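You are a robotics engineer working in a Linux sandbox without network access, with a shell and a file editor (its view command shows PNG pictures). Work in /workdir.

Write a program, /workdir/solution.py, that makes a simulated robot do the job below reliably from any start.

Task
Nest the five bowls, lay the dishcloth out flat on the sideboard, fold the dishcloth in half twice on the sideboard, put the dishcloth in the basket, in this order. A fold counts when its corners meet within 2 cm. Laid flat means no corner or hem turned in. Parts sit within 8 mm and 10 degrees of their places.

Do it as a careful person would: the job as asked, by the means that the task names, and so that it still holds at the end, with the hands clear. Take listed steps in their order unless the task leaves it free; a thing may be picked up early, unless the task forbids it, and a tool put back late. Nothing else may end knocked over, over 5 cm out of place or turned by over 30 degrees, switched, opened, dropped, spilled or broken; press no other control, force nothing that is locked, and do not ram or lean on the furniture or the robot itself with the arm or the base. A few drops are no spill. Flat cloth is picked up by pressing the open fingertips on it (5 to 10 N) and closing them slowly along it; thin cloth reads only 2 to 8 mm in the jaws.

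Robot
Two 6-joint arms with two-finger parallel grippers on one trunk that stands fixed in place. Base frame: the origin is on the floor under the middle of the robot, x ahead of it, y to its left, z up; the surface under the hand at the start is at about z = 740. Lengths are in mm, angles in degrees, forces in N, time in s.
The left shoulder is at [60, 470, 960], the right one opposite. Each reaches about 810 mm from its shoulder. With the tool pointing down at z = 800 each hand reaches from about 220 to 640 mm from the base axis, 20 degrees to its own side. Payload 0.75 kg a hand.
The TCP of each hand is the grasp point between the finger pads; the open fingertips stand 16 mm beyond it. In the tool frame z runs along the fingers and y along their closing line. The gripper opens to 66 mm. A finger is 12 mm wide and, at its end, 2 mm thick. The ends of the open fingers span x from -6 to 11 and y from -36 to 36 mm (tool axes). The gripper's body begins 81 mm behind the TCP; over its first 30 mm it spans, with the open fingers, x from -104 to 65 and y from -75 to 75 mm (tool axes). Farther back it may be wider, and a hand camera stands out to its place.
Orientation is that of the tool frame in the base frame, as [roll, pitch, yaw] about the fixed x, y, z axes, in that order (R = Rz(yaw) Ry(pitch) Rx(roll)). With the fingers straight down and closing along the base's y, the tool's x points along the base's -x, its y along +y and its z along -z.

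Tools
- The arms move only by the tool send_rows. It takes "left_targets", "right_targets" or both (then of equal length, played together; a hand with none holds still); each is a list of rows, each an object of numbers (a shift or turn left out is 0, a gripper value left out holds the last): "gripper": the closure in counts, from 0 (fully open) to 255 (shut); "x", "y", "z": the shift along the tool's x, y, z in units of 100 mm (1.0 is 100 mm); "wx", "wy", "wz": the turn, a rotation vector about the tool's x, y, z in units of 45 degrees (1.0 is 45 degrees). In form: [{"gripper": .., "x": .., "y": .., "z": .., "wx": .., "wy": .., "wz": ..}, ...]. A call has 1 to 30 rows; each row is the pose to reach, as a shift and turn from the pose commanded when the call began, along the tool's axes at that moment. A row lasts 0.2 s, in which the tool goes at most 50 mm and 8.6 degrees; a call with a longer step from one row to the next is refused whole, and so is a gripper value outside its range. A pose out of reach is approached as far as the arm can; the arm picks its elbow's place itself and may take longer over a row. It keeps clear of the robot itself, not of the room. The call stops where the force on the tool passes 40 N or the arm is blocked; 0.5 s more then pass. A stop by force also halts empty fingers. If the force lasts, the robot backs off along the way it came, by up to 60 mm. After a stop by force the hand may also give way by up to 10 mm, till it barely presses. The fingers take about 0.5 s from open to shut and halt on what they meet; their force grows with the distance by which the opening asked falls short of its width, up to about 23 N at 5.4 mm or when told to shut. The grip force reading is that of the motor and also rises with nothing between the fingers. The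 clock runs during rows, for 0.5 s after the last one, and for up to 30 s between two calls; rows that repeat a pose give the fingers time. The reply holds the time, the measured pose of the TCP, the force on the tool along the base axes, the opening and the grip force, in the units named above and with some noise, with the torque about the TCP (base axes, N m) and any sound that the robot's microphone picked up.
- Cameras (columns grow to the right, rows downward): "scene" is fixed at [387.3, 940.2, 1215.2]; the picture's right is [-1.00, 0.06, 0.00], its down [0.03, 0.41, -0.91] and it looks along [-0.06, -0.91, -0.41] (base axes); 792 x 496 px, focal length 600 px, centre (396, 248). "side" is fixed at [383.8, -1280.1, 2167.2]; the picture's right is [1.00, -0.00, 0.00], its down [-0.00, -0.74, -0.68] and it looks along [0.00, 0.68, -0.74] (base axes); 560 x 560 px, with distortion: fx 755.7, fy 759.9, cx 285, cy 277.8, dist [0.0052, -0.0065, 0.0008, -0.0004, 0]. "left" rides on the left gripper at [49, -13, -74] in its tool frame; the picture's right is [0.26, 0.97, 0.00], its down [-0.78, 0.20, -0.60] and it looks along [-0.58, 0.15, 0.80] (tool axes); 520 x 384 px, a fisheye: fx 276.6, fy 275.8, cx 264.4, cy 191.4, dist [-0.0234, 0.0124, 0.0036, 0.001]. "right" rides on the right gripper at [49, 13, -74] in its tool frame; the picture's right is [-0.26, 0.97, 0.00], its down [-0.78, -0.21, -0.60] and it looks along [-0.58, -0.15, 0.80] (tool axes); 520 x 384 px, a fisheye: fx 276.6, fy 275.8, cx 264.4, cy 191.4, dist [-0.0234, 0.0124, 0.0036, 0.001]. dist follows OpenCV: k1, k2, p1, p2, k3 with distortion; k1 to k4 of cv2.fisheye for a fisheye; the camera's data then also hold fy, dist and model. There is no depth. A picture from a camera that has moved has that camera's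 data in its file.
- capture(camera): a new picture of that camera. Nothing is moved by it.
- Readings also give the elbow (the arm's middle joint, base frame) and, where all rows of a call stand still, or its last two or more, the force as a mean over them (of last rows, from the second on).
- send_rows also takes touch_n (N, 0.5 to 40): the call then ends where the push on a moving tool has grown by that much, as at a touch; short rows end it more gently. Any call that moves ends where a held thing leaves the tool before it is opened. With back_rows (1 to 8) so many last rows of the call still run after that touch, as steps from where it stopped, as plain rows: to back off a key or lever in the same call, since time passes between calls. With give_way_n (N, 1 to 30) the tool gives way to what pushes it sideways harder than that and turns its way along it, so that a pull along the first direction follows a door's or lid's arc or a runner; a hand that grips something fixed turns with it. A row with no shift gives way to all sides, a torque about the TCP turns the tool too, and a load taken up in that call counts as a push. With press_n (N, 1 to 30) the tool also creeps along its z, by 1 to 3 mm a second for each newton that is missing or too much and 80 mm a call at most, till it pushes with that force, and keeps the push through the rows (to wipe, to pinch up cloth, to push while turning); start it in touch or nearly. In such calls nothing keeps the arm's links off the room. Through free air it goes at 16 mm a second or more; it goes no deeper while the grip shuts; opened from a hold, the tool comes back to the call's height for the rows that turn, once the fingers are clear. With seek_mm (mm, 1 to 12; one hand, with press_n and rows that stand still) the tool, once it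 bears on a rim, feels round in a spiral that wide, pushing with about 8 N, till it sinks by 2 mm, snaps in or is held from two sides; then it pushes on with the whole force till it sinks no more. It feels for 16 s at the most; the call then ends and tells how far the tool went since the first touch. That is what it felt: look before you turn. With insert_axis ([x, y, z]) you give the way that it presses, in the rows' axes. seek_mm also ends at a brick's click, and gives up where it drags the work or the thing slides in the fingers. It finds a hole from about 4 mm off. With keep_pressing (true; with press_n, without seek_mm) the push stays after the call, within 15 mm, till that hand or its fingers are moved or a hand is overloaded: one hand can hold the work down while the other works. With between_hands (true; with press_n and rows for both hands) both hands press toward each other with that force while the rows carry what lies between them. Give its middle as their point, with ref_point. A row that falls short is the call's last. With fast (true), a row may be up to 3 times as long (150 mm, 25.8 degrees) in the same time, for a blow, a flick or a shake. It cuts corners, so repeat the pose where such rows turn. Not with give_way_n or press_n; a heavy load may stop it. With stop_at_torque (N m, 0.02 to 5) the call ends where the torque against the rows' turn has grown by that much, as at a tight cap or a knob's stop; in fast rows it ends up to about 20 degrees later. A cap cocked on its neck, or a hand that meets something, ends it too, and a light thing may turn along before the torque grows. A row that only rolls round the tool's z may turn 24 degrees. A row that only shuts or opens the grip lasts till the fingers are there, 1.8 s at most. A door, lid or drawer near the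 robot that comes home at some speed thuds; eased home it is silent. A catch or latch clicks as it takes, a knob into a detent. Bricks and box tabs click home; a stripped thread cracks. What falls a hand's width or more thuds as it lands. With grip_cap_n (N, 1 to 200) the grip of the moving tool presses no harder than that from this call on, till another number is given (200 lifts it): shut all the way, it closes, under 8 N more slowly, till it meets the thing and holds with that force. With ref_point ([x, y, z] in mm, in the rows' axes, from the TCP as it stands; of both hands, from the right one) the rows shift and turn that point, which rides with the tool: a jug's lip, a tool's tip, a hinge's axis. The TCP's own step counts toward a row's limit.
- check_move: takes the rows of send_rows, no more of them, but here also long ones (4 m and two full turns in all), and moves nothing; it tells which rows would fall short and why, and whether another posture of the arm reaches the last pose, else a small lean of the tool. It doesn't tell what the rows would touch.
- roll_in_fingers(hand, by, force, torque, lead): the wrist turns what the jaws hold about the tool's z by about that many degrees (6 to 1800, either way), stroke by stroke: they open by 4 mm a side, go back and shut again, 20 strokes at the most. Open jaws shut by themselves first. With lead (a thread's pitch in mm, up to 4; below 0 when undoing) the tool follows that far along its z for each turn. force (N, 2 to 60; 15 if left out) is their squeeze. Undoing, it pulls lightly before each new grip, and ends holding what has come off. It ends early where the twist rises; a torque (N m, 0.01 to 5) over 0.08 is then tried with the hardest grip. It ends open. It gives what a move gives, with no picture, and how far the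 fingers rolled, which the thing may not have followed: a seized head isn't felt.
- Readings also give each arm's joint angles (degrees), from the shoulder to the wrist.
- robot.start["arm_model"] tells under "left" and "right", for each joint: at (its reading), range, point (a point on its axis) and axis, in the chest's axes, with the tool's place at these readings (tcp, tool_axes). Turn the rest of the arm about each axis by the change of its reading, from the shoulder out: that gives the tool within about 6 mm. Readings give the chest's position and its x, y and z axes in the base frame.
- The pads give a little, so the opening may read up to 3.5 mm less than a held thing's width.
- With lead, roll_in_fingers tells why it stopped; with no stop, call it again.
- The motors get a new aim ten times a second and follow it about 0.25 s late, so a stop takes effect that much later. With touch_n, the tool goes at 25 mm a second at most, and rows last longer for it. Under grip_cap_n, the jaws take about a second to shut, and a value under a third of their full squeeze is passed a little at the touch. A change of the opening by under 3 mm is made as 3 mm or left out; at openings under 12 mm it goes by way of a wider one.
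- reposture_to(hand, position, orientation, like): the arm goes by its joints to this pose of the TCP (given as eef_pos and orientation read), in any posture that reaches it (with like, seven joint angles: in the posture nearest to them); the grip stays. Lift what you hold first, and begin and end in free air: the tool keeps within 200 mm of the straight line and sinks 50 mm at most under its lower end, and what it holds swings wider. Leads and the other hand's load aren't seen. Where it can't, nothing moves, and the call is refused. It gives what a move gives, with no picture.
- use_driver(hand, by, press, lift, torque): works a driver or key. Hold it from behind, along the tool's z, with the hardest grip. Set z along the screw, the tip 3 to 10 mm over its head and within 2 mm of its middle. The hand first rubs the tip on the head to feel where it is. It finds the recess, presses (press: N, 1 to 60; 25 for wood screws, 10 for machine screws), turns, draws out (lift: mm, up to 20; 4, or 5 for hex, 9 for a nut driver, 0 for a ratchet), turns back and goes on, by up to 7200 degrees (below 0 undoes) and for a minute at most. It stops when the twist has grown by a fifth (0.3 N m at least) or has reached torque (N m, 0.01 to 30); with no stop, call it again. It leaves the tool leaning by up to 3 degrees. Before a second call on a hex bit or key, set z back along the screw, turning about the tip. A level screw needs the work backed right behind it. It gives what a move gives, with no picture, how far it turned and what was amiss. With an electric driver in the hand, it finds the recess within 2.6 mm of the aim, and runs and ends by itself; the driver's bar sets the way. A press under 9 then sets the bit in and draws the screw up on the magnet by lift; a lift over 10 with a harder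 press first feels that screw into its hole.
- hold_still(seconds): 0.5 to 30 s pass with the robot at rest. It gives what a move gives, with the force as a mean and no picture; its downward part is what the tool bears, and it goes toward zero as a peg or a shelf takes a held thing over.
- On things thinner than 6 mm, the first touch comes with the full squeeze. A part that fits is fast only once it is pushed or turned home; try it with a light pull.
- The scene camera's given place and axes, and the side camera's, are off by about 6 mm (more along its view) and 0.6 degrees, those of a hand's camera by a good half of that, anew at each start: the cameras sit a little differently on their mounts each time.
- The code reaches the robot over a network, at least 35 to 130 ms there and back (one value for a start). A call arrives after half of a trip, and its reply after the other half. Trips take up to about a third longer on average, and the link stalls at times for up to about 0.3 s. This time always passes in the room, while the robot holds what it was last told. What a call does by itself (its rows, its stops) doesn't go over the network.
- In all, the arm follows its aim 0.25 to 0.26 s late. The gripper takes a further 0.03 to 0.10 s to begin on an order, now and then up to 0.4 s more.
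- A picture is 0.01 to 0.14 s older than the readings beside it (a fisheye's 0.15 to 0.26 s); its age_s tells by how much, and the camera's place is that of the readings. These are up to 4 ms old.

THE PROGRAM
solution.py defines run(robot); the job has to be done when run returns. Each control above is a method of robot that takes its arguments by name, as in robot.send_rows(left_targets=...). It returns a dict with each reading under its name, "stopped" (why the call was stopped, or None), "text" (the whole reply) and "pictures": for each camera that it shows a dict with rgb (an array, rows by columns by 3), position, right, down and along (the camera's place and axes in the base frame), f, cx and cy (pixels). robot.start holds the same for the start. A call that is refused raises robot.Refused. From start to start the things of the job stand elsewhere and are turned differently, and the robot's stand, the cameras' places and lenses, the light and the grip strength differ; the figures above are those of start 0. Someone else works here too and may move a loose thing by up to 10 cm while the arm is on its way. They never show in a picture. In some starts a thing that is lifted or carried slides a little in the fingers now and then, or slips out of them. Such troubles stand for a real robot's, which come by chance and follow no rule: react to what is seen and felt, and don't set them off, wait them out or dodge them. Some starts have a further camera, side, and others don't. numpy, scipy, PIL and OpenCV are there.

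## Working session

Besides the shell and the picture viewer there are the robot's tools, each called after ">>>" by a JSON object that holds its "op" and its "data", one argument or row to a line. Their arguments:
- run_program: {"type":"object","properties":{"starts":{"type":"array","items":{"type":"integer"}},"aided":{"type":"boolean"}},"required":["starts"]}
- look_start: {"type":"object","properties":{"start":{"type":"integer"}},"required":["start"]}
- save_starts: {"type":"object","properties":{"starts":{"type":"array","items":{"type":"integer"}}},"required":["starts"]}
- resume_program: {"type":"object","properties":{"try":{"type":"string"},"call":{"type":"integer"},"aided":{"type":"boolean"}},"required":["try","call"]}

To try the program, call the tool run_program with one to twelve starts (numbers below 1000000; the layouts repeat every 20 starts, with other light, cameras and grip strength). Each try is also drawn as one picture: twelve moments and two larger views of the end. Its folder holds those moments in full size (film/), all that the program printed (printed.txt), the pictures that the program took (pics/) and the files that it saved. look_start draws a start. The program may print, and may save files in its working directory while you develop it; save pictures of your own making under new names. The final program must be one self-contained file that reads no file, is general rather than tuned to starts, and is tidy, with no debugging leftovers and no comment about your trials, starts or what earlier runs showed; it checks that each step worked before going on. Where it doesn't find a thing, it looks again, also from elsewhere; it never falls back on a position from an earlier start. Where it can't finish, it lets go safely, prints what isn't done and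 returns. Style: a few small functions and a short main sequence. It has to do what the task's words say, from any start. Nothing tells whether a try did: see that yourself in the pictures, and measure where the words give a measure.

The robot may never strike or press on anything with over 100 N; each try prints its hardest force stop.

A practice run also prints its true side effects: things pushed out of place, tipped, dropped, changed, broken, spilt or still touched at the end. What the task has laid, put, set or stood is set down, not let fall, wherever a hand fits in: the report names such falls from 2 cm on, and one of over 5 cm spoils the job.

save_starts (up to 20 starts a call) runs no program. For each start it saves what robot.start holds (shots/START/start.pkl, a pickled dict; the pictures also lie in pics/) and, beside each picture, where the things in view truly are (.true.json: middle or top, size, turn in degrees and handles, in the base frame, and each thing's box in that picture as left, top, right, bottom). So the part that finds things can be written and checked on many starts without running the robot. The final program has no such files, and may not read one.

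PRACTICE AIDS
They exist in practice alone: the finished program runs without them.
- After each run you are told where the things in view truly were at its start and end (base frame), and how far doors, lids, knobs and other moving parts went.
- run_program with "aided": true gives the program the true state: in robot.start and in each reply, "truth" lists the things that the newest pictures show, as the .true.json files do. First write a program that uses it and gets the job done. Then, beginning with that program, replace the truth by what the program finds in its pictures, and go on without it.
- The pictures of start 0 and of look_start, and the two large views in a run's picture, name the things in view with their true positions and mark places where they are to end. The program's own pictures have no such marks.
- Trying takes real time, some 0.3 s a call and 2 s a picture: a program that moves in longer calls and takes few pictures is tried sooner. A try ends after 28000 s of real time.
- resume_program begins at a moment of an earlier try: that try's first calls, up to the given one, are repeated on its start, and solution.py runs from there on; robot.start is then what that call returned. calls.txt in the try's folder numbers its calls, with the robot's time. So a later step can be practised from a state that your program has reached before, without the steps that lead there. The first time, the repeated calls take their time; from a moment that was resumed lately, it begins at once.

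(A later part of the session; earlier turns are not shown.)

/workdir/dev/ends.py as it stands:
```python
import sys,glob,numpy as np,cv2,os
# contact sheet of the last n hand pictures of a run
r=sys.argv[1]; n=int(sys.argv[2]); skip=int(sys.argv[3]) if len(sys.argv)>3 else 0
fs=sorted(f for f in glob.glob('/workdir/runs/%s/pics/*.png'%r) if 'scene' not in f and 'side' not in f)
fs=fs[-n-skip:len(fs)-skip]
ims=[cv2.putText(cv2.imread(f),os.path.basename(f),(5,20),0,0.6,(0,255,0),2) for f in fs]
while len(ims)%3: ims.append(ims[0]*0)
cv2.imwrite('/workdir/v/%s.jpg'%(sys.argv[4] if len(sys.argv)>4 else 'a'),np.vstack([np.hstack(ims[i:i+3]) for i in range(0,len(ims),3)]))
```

```bash
cd /workdir; wc -l src/*; diff final_107.py final_108.py
```

```text
  334 src/1_core.py
   63 src/2_ways.py
  292 src/3_view.py
  204 src/4_bowls.py
  163 src/5_cloth_view.py
  481 src/6_cloth.py
   35 src/7_main.py
 1572 total
5a6,7
> from functools import partial
> 
221a224
>         self.near_hem_red = None              # how broad red checks show along the spread cloth's near hem
885a889
> HEM = 16                                      # breadth of the band along a hem whose colour is looked at
973a978,985
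>     def hem_red(self, corner, inward):
>         """How broad the red checks show along the long hem at a corner; the cloth lies inward in x and y."""
>         across, along = np.meshgrid(np.arange(-20, 45.0), np.arange(2 * CHECK) + 3)
>         band = corner + inward * np.dstack([across, along, 0 * along])
>         depth = np.cumsum(self.probe(self.cloth, band) > 0.5, axis=1)
>         red = self.probe(self.redness - self.warmth, band) > 0.45
>         return (red & (depth > 0) & (depth <= HEM)).sum() / CHECK
> 
1089a1102
>                 body.near_hem_red = HEM * (plans[1].hem_red(corners[1], 1) > HEM / 2)
1171c1184
< SKEW = 7                                      # of the pinch, so that the halves hang without a lateral offset
---
> SKEW = {"left": 16, "right": 9}               # of the pinches: the far half needs a lead to go round the second fold
1180,1181c1193,1194
<     middle = (near + far) / 2 + 19 * level(inward)
<     travel(body, arm, shifted(touching(middle, inward - SKEW, 8, inward - SKEW), 45 * UP), 60, width=41, rest=2)
---
>     middle, yaw = (near + far) / 2 + 19 * level(inward), inward - SKEW[arm.name]
>     travel(body, arm, shifted(touching(middle, yaw, 8, yaw), 45 * UP), 60, width=41, rest=2)
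1187c1200
<     return touching(at(spot, 2), inward - SKEW, 8, inward - SKEW)
---
>     return touching(at(spot, 2), yaw, 8, yaw)
1323,1325c1336,1342
< def lay_over(body, span):
<     """Hang the strip, lay its lower half down and bring the held end back over it; the corner's place."""
<     left, right = body.arms
---
> def end_hold(body, span, y, height, lean, dip=38, roll=3, x=None, slack=0):
>     """Poses of both hands that hold the strip's end between them, the left one at x, y and a height."""
>     drop = 16 * (1 - np.clip((y + 80) / 140, 0, 1) * (slack > 0))
>     point = at((x or 350 + span, y), height + drop / 2)
>     return {body.right: crease_hold(point + [slack - span, 3, 8 - drop], lean, roll),
>             body.left: corner_hold(point, dip)}
> 
1327,1334c1344,1345
<     def station(y, height, lean, dip=38, roll=3, x=350 + span, slack=0):
<         drop = 16 * (1 - np.clip((y + 80) / 140, 0, 1) * (slack > 0))
<         point = at((x, y), height + drop / 2)
<         return {right: crease_hold(point + [slack - span, 3, 8 - drop], lean, roll), left: corner_hold(point, dip)}
< 
<     carry(body, [station(118, 210, 70, 44), station(135, 290, 85, 50), station(200, 336, 95, 56)], speed=80)
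<     carry(body, [station(*each) for each in ((135, 316, 95, 56), (65, 296, 95, 52), (25, 270, 92, 48),
<                                              (-18, 235, 90, 44), (-56, 195, 85, 42), (-80, 139, 80))])
---
> def see_base(body, station):
>     """Hover over the lower half's corners; their place, and how far the bottom one sticks out."""
1336,1337d1346
<     carry(body, [station(*each, slack=4) for each in (
<         (-42, 132, 68, 38, 0), (0, 112, 52, 38, -3), (32, 86, 38, 40, 0, 478))], speed=60, needed=[left])
1339,1340c1348,1350
<         carry(body, [station(50, 60, 32, 42, 6, x, 7)], speed=60, tolerance=1.5, needed=[left])
<         base = Plan(body.look(left), body).left_corner()
---
>         carry(body, [station(50, 60, 32, 42, 6, x, 7)], speed=60, tolerance=1.5, needed=[body.left])
>         plan = Plan(body.look(body.left), body)
>         base = plan.left_corner()
1346,1349c1356,1379
<     x, y, _ = base - [INSET + 1, 26, 0]
<     carry(body, [station(y - 5, 32, 26, 38, 12, x, 7)], speed=50, tolerance=1.5, needed=[left])
<     carry(body, [station(y, 14, 25, 38, 15, x, 7)], speed=40, tolerance=1.5, needed=[left])
<     return base
---
>     return base, min(abs(plan.hem_red(base, -1) - body.near_hem_red), HEM)
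> 
> 
> def lay_over(body, span):
>     """Hang the strip, lay its lower half down evenly and bring the held end back over it; the corner's place."""
>     station = partial(end_hold, body, span)
>     up = [station(118, 210, 70, 44), station(135, 290, 85, 50), station(200, 336, 95, 56)]
>     down = [station(*each) for each in ((135, 316, 95, 56), (65, 296, 95, 52), (25, 270, 92, 48),
>                                         (-18, 235, 90, 44), (-56, 195, 85, 42), (-80, 139, 80))]
>     back = [station(*each, slack=4) for each in (
>         (-42, 132, 68, 38, 0), (0, 112, 52, 38, -3), (32, 86, 38, 40, 0, 478))]
>     for allowed in (7, 11, HEM):
>         carry(body, up, speed=80)
>         carry(body, down)
>         carry(body, back, speed=60, needed=[body.left])
>         base, stagger = see_base(body, station)
>         if stagger <= allowed or not body.right.holding:
>             break
>         up = (up[-1:] + down + back)[::-1]
>     corner = base - [stagger / 2, 0, 0]
>     x, y, _ = corner - [INSET + 1, 26, 0]
>     carry(body, [station(y - 5, 32, 26, 38, 12, x, 7)], speed=50, tolerance=1.5, needed=[body.left])
>     carry(body, [station(y, 14, 25, 38, 15, x, 7)], speed=40, tolerance=1.5, needed=[body.left])
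>     return corner
1450,1451c1480,1481
<         (-15, -24, 100, -78, 15), (25, -58, 58, -60, 8), (66, -65, 12, -44, 0))], speed=60, tolerance=2)
<     tip, out = arm.pose[0], turned - 44
---
>         (-13, -22, 100, -80, 15), (29, -54, 58, -66, 8), (66, -66, 12, -58, 0))], speed=60, tolerance=2)
>     tip, out = arm.pose[0], turned - 53
```

```bash
cd /workdir; python3 dev/ends.py 108_start256 9 0 a; python3 dev/ends.py 108_start261 9 0 b;  python3 dev/ends.py 108_start263 9 0 c; sed -n 1,481p src/6_cloth.py
```

```text
# ---------------------------------------------------------------- laying the cloth flat

FLAT = at((420, 5))                           # middle of the cloth when it lies spread
OUTWARD = (135, -135, -45, 45)                # to its corners: near left, near right, far right, far left


def touching(point, yaw, lean, heading):
    """Pose in which the lower edge of the leaning fingertips is at the point's height."""
    return point + UP * 5.5 * np.sin(np.radians(abs(lean))), pointing(yaw, lean, heading)


def reaching(arm, point, heading, least=0):
    """Touching pose, leaning toward a heading by no more than the arm needs to get there."""
    poses = [touching(point, heading, lean, heading) for lean in (0, 10, 20, 30, 35) if lean >= least]
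    return next((pose for pose in poses if arm.ease(pose) > 14), poses[-1])


def draw(body, corners):
    """Press a fingertip on each of the corners {index: place} and slide it to where it belongs."""
    starts, ends = {}, {}
    for index, corner in corners.items():
        arm, out = body.left if OUTWARD[index] > 0 else body.right, level(OUTWARD[index])
        goal = FLAT + np.sign(out) * (BREADTH / 2, LENGTH / 2, 0) + 3 * out
        start, end = (at(point - 24 * out, 2) for point in (corner, goal))
        farthest = max(start, end, key=lambda point: apart(point, arm.points[0]))
        away = bearing(farthest - arm.points[0])
        pose = reaching(arm, farthest, away)
        starts[arm], ends[arm] = shifted(pose, start - farthest), shifted(pose, end - farthest)
        travel(body, arm, shifted(starts[arm], 45 * UP), clearance=55, width=12, rest=0)
    body.go(raised(starts, 14), speed=80, tolerance=1.5)
    body.go(raised(starts, 2), speed=40, rest=0)
    body.go(raised(starts, 0), press=6)
    body.go(raised(ends, 0), press=6, speed=40, rest=2)
    body.go(raised(ends, 70), speed=70, rest=0)


def raised(poses, height):
    """Routes that take the hands to so high over their poses."""
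    return {arm: [shifted(pose, height * UP)] for arm, pose in poses.items()}


def lies_flat(corners, plans):
    """Whether the cloth is as long, broad and large as it can be, and where it was drawn to."""
    sides = [apart(corners[i], corners[(i + 1) % 4]) for i in range(4)]
    area = np.any([plan.cloth for plan in plans], axis=0).sum() / (LENGTH * BREADTH)
    diagonals = [apart(corners[i], corners[i + 2]) for i in range(2)]
    trace("flat?", np.round(sides), np.round(diagonals), round(area, 3), truly(body=None))
    return (min(np.array(sides) - 2 * (LENGTH, BREADTH)) > -11 and area > 0.91
            and min(diagonals) > np.hypot(LENGTH, BREADTH) - 12 and apart(np.mean(corners, axis=0), FLAT) < 20)


def lay_flat(body):
    """Draw the corners out, singly and then against each other, till the cloth lies flat; its corners."""
    plan = find_cloth(body)
    corners = [plan.corner(heading) for heading in OUTWARD]
    for count, indices in enumerate([(2,), (3,), (0,)] + [(3, 1), (2, 0)] * 5):
        if count >= 6:
            corners, plans = map(list, zip(*[see_corner(body, *each) for each in zip(OUTWARD, corners)]))
            if lies_flat(corners, plans + [find_cloth(body)]):
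                body.near_hem_red = HEM * (plans[1].hem_red(corners[1], 1) > HEM / 2)
                return corners
        else:
            for index in indices:
                corners[index], _ = see_corner(body, OUTWARD[index], corners[index])
        draw(body, {index: corners[index] for index in indices})
        trace("drawn", indices, truly(body))
        for index in indices:
            corners[index] = FLAT + np.sign(level(OUTWARD[index])) * (BREADTH / 2, LENGTH / 2, 0)
    raise Unfinished("the dishcloth would not lie flat")


# ---------------------------------------------------------------- pinching it up

def roll_of(axes):
    """By how many degrees the fingers' closing line is off level."""
    return np.degrees(np.arcsin(axes[2, 1]))


def press_level(body, poses, force, free):
    """Bear down with a force beyond the free loads, rolling each hand till both its fingertips bear."""
    goals, push = dict(poses), dict.fromkeys(poses, 0.6 * force)
    for _ in range(6):
        commands = {}
        for arm, goal in goals.items():
            commands[arm], arm.aim, arm.lead = arm.commands_along([goal] * 2, push[arm])
        body.send(commands)
        rolls = {arm: roll_of(arm.pose[1]) for arm in poses}
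        lacks = {arm: force - (arm.load - free[arm]) for arm in poses}
        if max(map(abs, rolls.values())) < 0.3 and max(lacks.values()) < 1:
            break
        for arm, (tip, axes) in goals.items():
            if abs(rolls[arm]) >= 0.3:
                goals[arm] = tip, turn(-rolls[arm] * unit(np.cross(axes[:, 1], UP))) @ axes
            push[arm] += 0.7 * max(lacks[arm], 0)
    trace("press", [((arm.pose[0] - poses[arm][0]).round(1).tolist(), round(arm.load - free[arm], 1), round(rolls[arm], 2)) for arm in poses])


def check_hold(arms):
    if not all(arm.holding for arm in arms):
        raise Mishap("the fingers did not catch the dishcloth")


def pinch(body, poses, force, squeeze=None):
    """Press the open fingertips on flat cloth and close them along it; on thick cloth, up to a squeeze."""
    arms = list(poses)
    body.go(raised(poses, 14), speed=80, tolerance=1.2)
    body.go(raised(poses, 4), speed=30)
    free = {arm: arm.load for arm in arms}
    for _ in range(3):
        press_level(body, poses, force, free)
        widths = [width for width in (58, 50, 41, 33, 25, 16, 8) if width < min(arm.width for arm in arms) - 4] + [0]
        if body.send({arm: [arm.command] * len(widths) for arm in arms}, widths):
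            break
    trace("closed", [(arm.width, arm.squeeze, round(arm.load - free[arm], 1)) for arm in arms])
    if squeeze and any(arm.loose for arm in arms):
        body.send({arm: [arm.command] * 2 for arm in arms}, [0, 0], grip_cap_n=squeeze)
        trace("capped", [(arm.width, arm.squeeze) for arm in arms])
    if any(arm.loose for arm in arms):
        body.move(raised(poses, 3), rest=3)
        trace("eased", [(arm.width, arm.squeeze, round(arm.load - free[arm], 1), round(arm.pose[0][2] - poses[arm][0][2], 1)) for arm in arms])
        body.tighten(arms)
        trace("tight", [(arm.width, arm.squeeze) for arm in arms])
    check_hold(arms)


def scoop(body, arm, pose, opening=44):
    """Close on a crease from its side, the lower fingertip staying down on the sideboard."""
    def opened(width, height=0):
        return shifted(pose, (height + abs(pose[1][2, 1]) * width / 2) * UP)

    travel(body, arm, opened(opening, 40), clearance=70, width=opening, rest=0)
    body.go({arm: [opened(opening, 12)]}, speed=60, tolerance=1.2)
    body.go({arm: [opened(opening)]}, speed=30, tolerance=1.5)
    widths = np.linspace(opening, 0, 7)[1:]
    commands, arm.aim, arm.lead = arm.commands_along([opened(width) for width in widths], 0)
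    body.send({arm: commands}, list(widths))
    body.tighten([arm])
    trace("scooped", arm.width, (arm.pose[0] - pose[0]).round(1), truly(body))


def release(body, arms):
    """Open the fingers a little and draw them back along themselves."""
    body.fingers(arms, 18)
    body.go({arm: [shifted(arm.goal, -55 * arm.goal[1][:, 2])] for arm in arms}, speed=60, rest=0)


# ---------------------------------------------------------------- the first fold

SKEW = {"left": 16, "right": 9}               # of the pinches: the far half needs a lead to go round the second fold
STRIP = at((352, -50))                        # where the hands lay down the first crease
STRIP_SIZE, QUARTER_SIZE = (BREADTH / 2, LENGTH), (BREADTH / 2, LENGTH / 2)


def hem_grip(body, arm, near, far):
    """Hover over the middle of the hem between two corners; the pose for pinching it there."""
    along = bearing(far - near)
    inward = along - 90 * arm.side
    middle, yaw = (near + far) / 2 + 19 * level(inward), inward - SKEW[arm.name]
    travel(body, arm, shifted(touching(middle, yaw, 8, yaw), 45 * UP), 60, width=41, rest=2)
    view = body.look(arm)
    hem, border = Plan(view, body).edge(middle, inward + 180), nearest_border(view, middle, along)
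    trace("hem", arm.name, round(apart(hem, middle), 1), None if border is None else (border - middle).round(1), truly(body))
    if abs(apart(hem, middle) - 19) > 14:
        raise Mishap("the dishcloth is no longer where it was laid")
    spot = (middle if border is None else border) + (19 - apart(hem, middle)) * level(inward)
    return touching(at(spot, 2), yaw, 8, yaw)


def fold_once(body, corners):
    """Lift the cloth by the middles of its short hems, so that it hangs in half, and lay it down."""
    poses = {body.right: hem_grip(body, body.right, corners[1], corners[2]),
             body.left: hem_grip(body, body.left, corners[0], corners[3])}
    pinch(body, poses, 8)
    left, right = (poses[arm][0] for arm in body.arms)

    def station(middle, height, roll):
        return {arm: (at(middle + [0, arm.side * (apart(left, right) / 2 + 1.5), 0], height),
                      turn([0, -roll, 0]) @ pointing(-90 * arm.side, 8, -90 * arm.side)) for arm in body.arms}

    carry(body, [station((left + right) / 2, 150, 0), station(STRIP + [150, 0, 0], 145, 10)], tolerance=2.5)
    body.robot.hold_still(seconds=1)
    trace("hang", truly(body))
    way = [station(STRIP + [ahead, 0, 0], height, roll) for ahead, height, roll in (
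        (145, 130, 12), (115, 110, 15), (62, 68, 25), (36, 44, 30), (18, 24, 32), (0, 10, 32))]
    carry(body, way, speed=60)
    release(body, body.arms)


def lay_flat_and_fold(body):
    corners = lay_flat(body)
    checkpoint(body, "flat", corners)
    fold_once(body, corners)
    checkpoint(body, "fold1")
    check_fold(find_cloth(body), STRIP_SIZE)


# ---------------------------------------------------------------- the second fold

ASIDE = at((400, 330), 170), pointing()       # where the left hand waits
INSET = 12                                    # how far from the long hems it holds the strip's end


def crease_hold(point, lean=25, roll=25):
    """Right hand on the first crease: its tips swung along it by lean, and toward the hems by roll."""
    return point, turn([lean, 0, 0]) @ turn([0, -roll, 0]) @ pointing(90)


def corner_hold(point, dip=38):
    """Left hand on the strip's end, closing from above and below."""
    return point, pointing(0, 90 - dip, -90)


def raise_end(body):
    """Take the strip by the left end of its crease and raise that till the corners come off the top."""
    left, right = body.arms
    middle = check_fold(find_cloth(body), STRIP_SIZE)[0]
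    plan = Plan(overlook(body, left, middle + [-35, LENGTH / 2 - 10, 0], 200), body)
    end = plan.edge(middle + [-20, LENGTH / 2 - 50, 0], 90)
    spot = at(Plan(plan.view, body, 14).edge(end - [0, 18, 0], 180) + [12, 0, 0], 4)
    trace("crease", end.round(1), spot.round(1), truly(body))
    travel(body, left, ASIDE, rest=0)
    for step in (0, 0, 0), (-7, -5, -1), (-3, -3, -1):
        spot = spot + step
        scoop(body, right, crease_hold(spot))
        if right.holding:
            break
    check_hold([right])
    way = [{right: crease_hold(at(spot + [x, y, 0], height), lean, roll)} for x, y, height, lean, roll in (
        (6, -4, 35, 27, 15), (14, -8, 55, 30, 5), (38, -20, 95, 36, -3), (48, -34, 140, 52, -5))]
    carry(body, way, speed=60, tolerance=1.5)
    trace("raised", truly(body))


def corner_sight(body, pose, clearance):
    """Eye and line of sight from a pose to the corners that hang from the raised end."""
    travel(body, body.left, pose, clearance, width=OPEN, rest=2)
    plan = Plan(body.look(body.left), body, 0, red=0.11)
    return plan.view.eye, unit(plan.hanging_corner() - plan.view.eye)


def crossing(sights, guess):
    """The point nearest to lines of sight (eye, direction), held lightly to a guess."""
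    weights, moments = 0.05 * np.eye(3), 0.05 * guess
    for eye, sight in sights:
        across = np.eye(3) - np.outer(sight, sight)
        weights, moments = weights + across, moments + across @ eye
    return np.linalg.solve(weights, moments)


def raised_corner(body):
    """Where the hanging corners are: roughly a hem's length from the right hand, then by a second sight."""
    top = body.right.pose[0]
    for allowed in (12, 12, 20):
        eye, sight = first = corner_sight(body, (at(top[:2] + (25, 62), 115), pointing(90, 35, -90)), 120)
        nearest = eye + sight * ((top - eye) @ sight)
        rough = nearest + sight * np.sqrt(max(129 ** 2 - np.sum((nearest - top) ** 2), 0))
        leans = [pointing(90, lean, -100) for lean in range(50, 20, -3)]
        poses = [(rough + axes @ [8, 0, -55], axes) for axes in leans]
        second = corner_sight(body, next((pose for pose in poses if body.clears(pose)), poses[-1]), 0)
        corner = crossing([first, second], rough)
        trace("hanging", (corner - top).round(), (rough - corner).round(), (true_corners()[[0, 3]] - corner).round().astype(int).tolist(), truly(body))
        if np.linalg.norm(corner - rough) < allowed:
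            return corner
    raise Mishap("the corners of the dishcloth do not hang as they should")


def grip_corner(body):
    """Close the left hand on the hanging corners, by their faces; the pose in which it holds them."""
    left, right = body.arms
    for deeper in (0, 5, 10):
        corner = raised_corner(body)
        hem = unit(corner - right.goal[0] - [0, 18, 0])
        normal = unit(np.cross(level(-90), hem))
        inward = np.cross(hem, normal)
        square = np.column_stack([-hem, -normal, inward])
        grip = corner - (INSET + deeper) * hem + (21 + deeper) * inward
        grip[2] = max(grip[2], TOP + 6 + 28 * abs(normal[2]))
        for twist in range(0, 60, 2):
            axes = square @ turn([0, -twist, 0])
            before = grip - 42 * axes[:, 2], axes
            if body.clears((grip, axes)) and body.clears(before):
                break
        body.go({left: [before]}, speed=60, width=56, rest=0)
        body.go({left: [(grip, axes)]}, speed=40, tolerance=1.5)
        trace("round", twist, hem.round(2), normal.round(2), truly(body))
        body.fingers([left], 0, rows=7)
        body.tighten([left])
        trace("in", left.width, ((true_corners()[[0, 3]] - left.pose[0]) @ -square[:, [0, 2]]).round().astype(int).tolist(), truly(body))
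        if left.holding:
            return grip, axes
        body.go({left: [before]}, speed=60, width=56, rest=0)
    raise Mishap("the fingers did not catch the corners of the dishcloth")


def spread_end(body):
    """Take the corners too and spread the raised end level between the hands; its span."""
    left, right = body.arms
    top, (grip, axes) = right.goal[0], grip_corner(body)
    span, start = np.linalg.norm(left.pose[0] - right.pose[0]) + 6, right.goal

    def station(share):
        pose = between(start, crease_hold(at((350, 112), 150), 55, 3), share)
        way = unit(grip - top + share * ([span, -3, 8] - grip + top))
        return {right: pose, left: (pose[0] + span * way, between((grip, axes), corner_hold(grip), share)[1])}

    carry(body, [station(share) for share in (0.25, 0.5, 0.75, 1)], speed=60)
    trace("spread", round(span), truly(body))
    return span


def end_hold(body, span, y, height, lean, dip=38, roll=3, x=None, slack=0):
    """Poses of both hands that hold the strip's end between them, the left one at x, y and a height."""
    drop = 16 * (1 - np.clip((y + 80) / 140, 0, 1) * (slack > 0))
    point = at((x or 350 + span, y), height + drop / 2)
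    return {body.right: crease_hold(point + [slack - span, 3, 8 - drop], lean, roll),
            body.left: corner_hold(point, dip)}


def see_base(body, station):
    """Hover over the lower half's corners; their place, and how far the bottom one sticks out."""
    x = 482
    for _ in range(3):
        carry(body, [station(50, 60, 32, 42, 6, x, 7)], speed=60, tolerance=1.5, needed=[body.left])
        plan = Plan(body.look(body.left), body)
        base = plan.left_corner()
        trace("hover", x, base.round(), (true_corners()[[1, 2]] - base)[:, :2].round().tolist(), truly(body))
        if x > base[0] + 4:
            break
        x = min(base[0] + 16, 520)
    if apart(base, at((475, 100))) > 65:
        raise Mishap("the lower half of the dishcloth did not land where it should")
    return base, min(abs(plan.hem_red(base, -1) - body.near_hem_red), HEM)


def lay_over(body, span):
    """Hang the strip, lay its lower half down evenly and bring the held end back over it; the corner's place."""
    station = partial(end_hold, body, span)
    up = [station(118, 210, 70, 44), station(135, 290, 85, 50), station(200, 336, 95, 56)]
    down = [station(*each) for each in ((135, 316, 95, 56), (65, 296, 95, 52), (25, 270, 92, 48),
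                                        (-18, 235, 90, 44), (-56, 195, 85, 42), (-80, 139, 80))]
    back = [station(*each, slack=4) for each in (
        (-42, 132, 68, 38, 0), (0, 112, 52, 38, -3), (32, 86, 38, 40, 0, 478))]
    for allowed in (7, 11, HEM):
        carry(body, up, speed=80)
        trace("hang", truly(body))
        carry(body, down)
        trace("turn", body.left.pose[0].round(), truly(body))
        carry(body, back, speed=60, needed=[body.left])
        base, stagger = see_base(body, station)
        if stagger <= allowed or not body.right.holding:
            break
        up = (up[-1:] + down + back)[::-1]
    corner = base - [stagger / 2, 0, 0]
    x, y, _ = corner - [INSET + 1, 26, 0]
    carry(body, [station(y - 5, 32, 26, 38, 12, x, 7)], speed=50, tolerance=1.5, needed=[body.left])
    carry(body, [station(y, 14, 25, 38, 15, x, 7)], speed=40, tolerance=1.5, needed=[body.left])
    trace("low", body.left.pose[0].round(), truly(body))
    return corner


def leave_quarter(body, corner):
    """Let go of the laid end, one hand holding it down for the other, and smooth its corner."""
    left, right = body.arms
    release(body, [right])
    body.go({left: [left.goal]}, tolerance=1.5)
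    trace("rfree", truly(body))
    pin = at(corner - (58, 72, 0), 7), pointing(0, 35, 80)
    travel(body, right, shifted(pin, [0, -15, 45]), clearance=60, width=12, rest=0)
    body.go({right: [shifted(pin, 14 * UP)]}, speed=60, rest=2, tolerance=2)
    body.go({right: [pin]}, speed=30, press=3, rest=2)
    trace("pinned", (right.pose[0] - pin[0]).round(), truly(body))
    body.go({left: [shifted(left.goal, 3 * UP)]}, width=10, rest=3)
    body.go({left: [shifted(left.goal, [0, back, up]) for back, up in ((22, 2), (40, 20), (45, 50))]}, speed=40)
    trace("out", truly(body))
    stroke = [(at(corner - (inside, inside + 3, 0), height), pointing(90, 35, -100))
              for inside, height in ((24, 60), (24, 15), (10, 13), (10, 6), (10, 60))]
    body.go({left: stroke[:2]}, speed=60, tolerance=1.5)
    body.go({left: stroke[2:3]}, speed=30, rest=0)
    body.go({left: stroke[3:4]}, speed=30, press=3, rest=2)
    body.go({left: stroke[4:]}, speed=60, rest=0)
    body.go({right: [shifted(pin, 60 * UP)]}, speed=50)
    trace("dabbed", truly(body))
    travel(body, left, ASIDE, rest=0)


def fold_again(body):
    raise_end(body)
    leave_quarter(body, lay_over(body, spread_end(body)))
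    checkpoint(body, "fold2")
    check_fold(find_cloth(body, (405, 10)), QUARTER_SIZE)


# ---------------------------------------------------------------- putting it in the basket

LENGTHWISE = -50                              # heading of the quarter's long side, its corners toward the basket


def slide_quarter(body, middle, goal, by):
    """Slide the folded cloth to a goal under the right hand's open fingertips, and turn it there."""
    arm, away = body.right, bearing(middle - body.right.points[0])
    start = reaching(arm, at(middle, 6), away, least=10)
    travel(body, arm, shifted(start, 22 * UP), width=OPEN, tolerance=2)
    body.go({arm: [start]}, speed=30, press=7, rest=2)
    body.go({arm: [(at(goal, 6), pointing(away + by * share)) for share in (0, 0.5, 1)]}, speed=50, press=7, rest=2)
    body.go({arm: [shifted(arm.goal, 70 * UP)]}, speed=70, rest=0)
    trace("slid", truly(body))


def face_basket(body, goal):
    """Bring the quarter to a goal, its four corners toward the basket; their place and outward heading."""
    place = (405, 10)
    for _ in range(5):
        plan = find_cloth(body, place)
        middle, heading = check_fold(plan, QUARTER_SIZE)
        if middle[1] < goal[1] - 80:
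            raise Unfinished("the dishcloth lies askew in or on the basket")
        along = (heading + 72) % 180 - 72
        if abs(along - LENGTHWISE) < 18 and apart(middle, goal) < 35:
            view = overlook(body, body.right, middle + 90 * level(along - 38), 220)
            return Plan(view, body, 4).square_corner(along - 45), along - 45
        slide_quarter(body, middle, goal, LENGTHWISE - along)
        place = goal
    raise Mishap("the folded dishcloth could not be turned toward the basket")


def dab(body, point, heading):
    """Press the cloth down at a point, the fingertips one behind the other along a heading."""
    arm, axes = body.right, pointing(heading + 90)
    body.go({arm: [(at(point, 55), axes)]}, speed=70, width=18, tolerance=2)
    body.go({arm: [(at(point, 11), axes)]}, speed=40, press=3, rest=2)
    body.go({arm: [(at(point, 60), axes)]}, speed=60, rest=0)


def smooth(body, point, heading):
    """Hold the cloth down with one fingertip, and stroke over a point toward a heading with the other."""
    arm, axes = body.right, pointing(heading + 90, 3, heading)

    def opened(width, height):
        return at(point + (width / 2 - 42) * level(heading), height + width / 2 * abs(axes[2, 1])), axes

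    body.go({arm: [opened(12, 55)]}, speed=70, width=12, tolerance=2)
    body.go({arm: [opened(12, 11)]}, speed=40, press=3, rest=2)
    trace("pin2", (arm.pose[0] - opened(12, 11)[0]).round(1), truly(body))
    widths = np.linspace(12, 58, 7)[1:]
    commands, arm.aim, arm.lead = arm.commands_along([opened(width, 11) for width in widths], 3)
    body.send({arm: commands}, list(widths))
    trace("stroked", (arm.pose[0] - opened(58, 11)[0]).round(1), truly(body))
    body.go({arm: [opened(58, 60)]}, speed=60, rest=0)


def put_in_basket(body):
    """Take the quarter by its four corners and draw it over the rim into the basket."""
    arm = body.right
    basket, turned = find_basket(body)

    def station(x, y, height, heading, lean):
        point = basket + x * level(turned) + y * level(turned + 90)
        return {arm: (at(point, height), pointing(turned + heading, lean, turned + heading))}

    corner, out = face_basket(body, basket + [-30, 272, 0])
    pose = at(corner - 17 * level(out)), pointing(out)
    travel(body, arm, shifted(pose, 40 * UP), clearance=70, width=OPEN, rest=0)
    trace("over", round(out), (true_corners() - pose[0])[:, :2].round().astype(int).tolist(), truly(body))
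    pinch(body, {arm: pose}, 5, squeeze=20)
    trace("beak", arm.width, (true_corners() - arm.pose[0]).round().astype(int).tolist(), truly(body))
    carry(body, [{arm: shifted(pose, 40 * UP)}], speed=40)
    carry(body, [station(*each) for each in (
        (-30, 175, 95, -95, 10), (-32, 115, 130, -95, 18), (-32, 45, 130, -91, 18),
        (-13, -22, 100, -80, 15), (29, -54, 58, -66, 8), (66, -66, 12, -58, 0))], speed=60, tolerance=2)
    trace("down", arm.width, (true_corners() - arm.pose[0]).round().astype(int).tolist(), truly(body))
    tip, out = arm.pose[0], turned - 53
    body.fingers([arm], 26, rows=3)
    body.go({arm: [shifted(arm.goal, 50 * UP)]}, speed=50, rest=0)
    trace("free", truly(body))
    smooth(body, tip, out)
    trace("smoothed", truly(body))
    dab(body, tip - 2 * level(out), out)
    trace("dab1", truly(body))
    plan = Plan(overlook(body, arm, basket - [20, 10, 0], 300), body, 12)
    if apart(check_fold(plan, QUARTER_SIZE)[0], basket) > 50:
        raise Unfinished("the dishcloth is not wholly in the basket")
```

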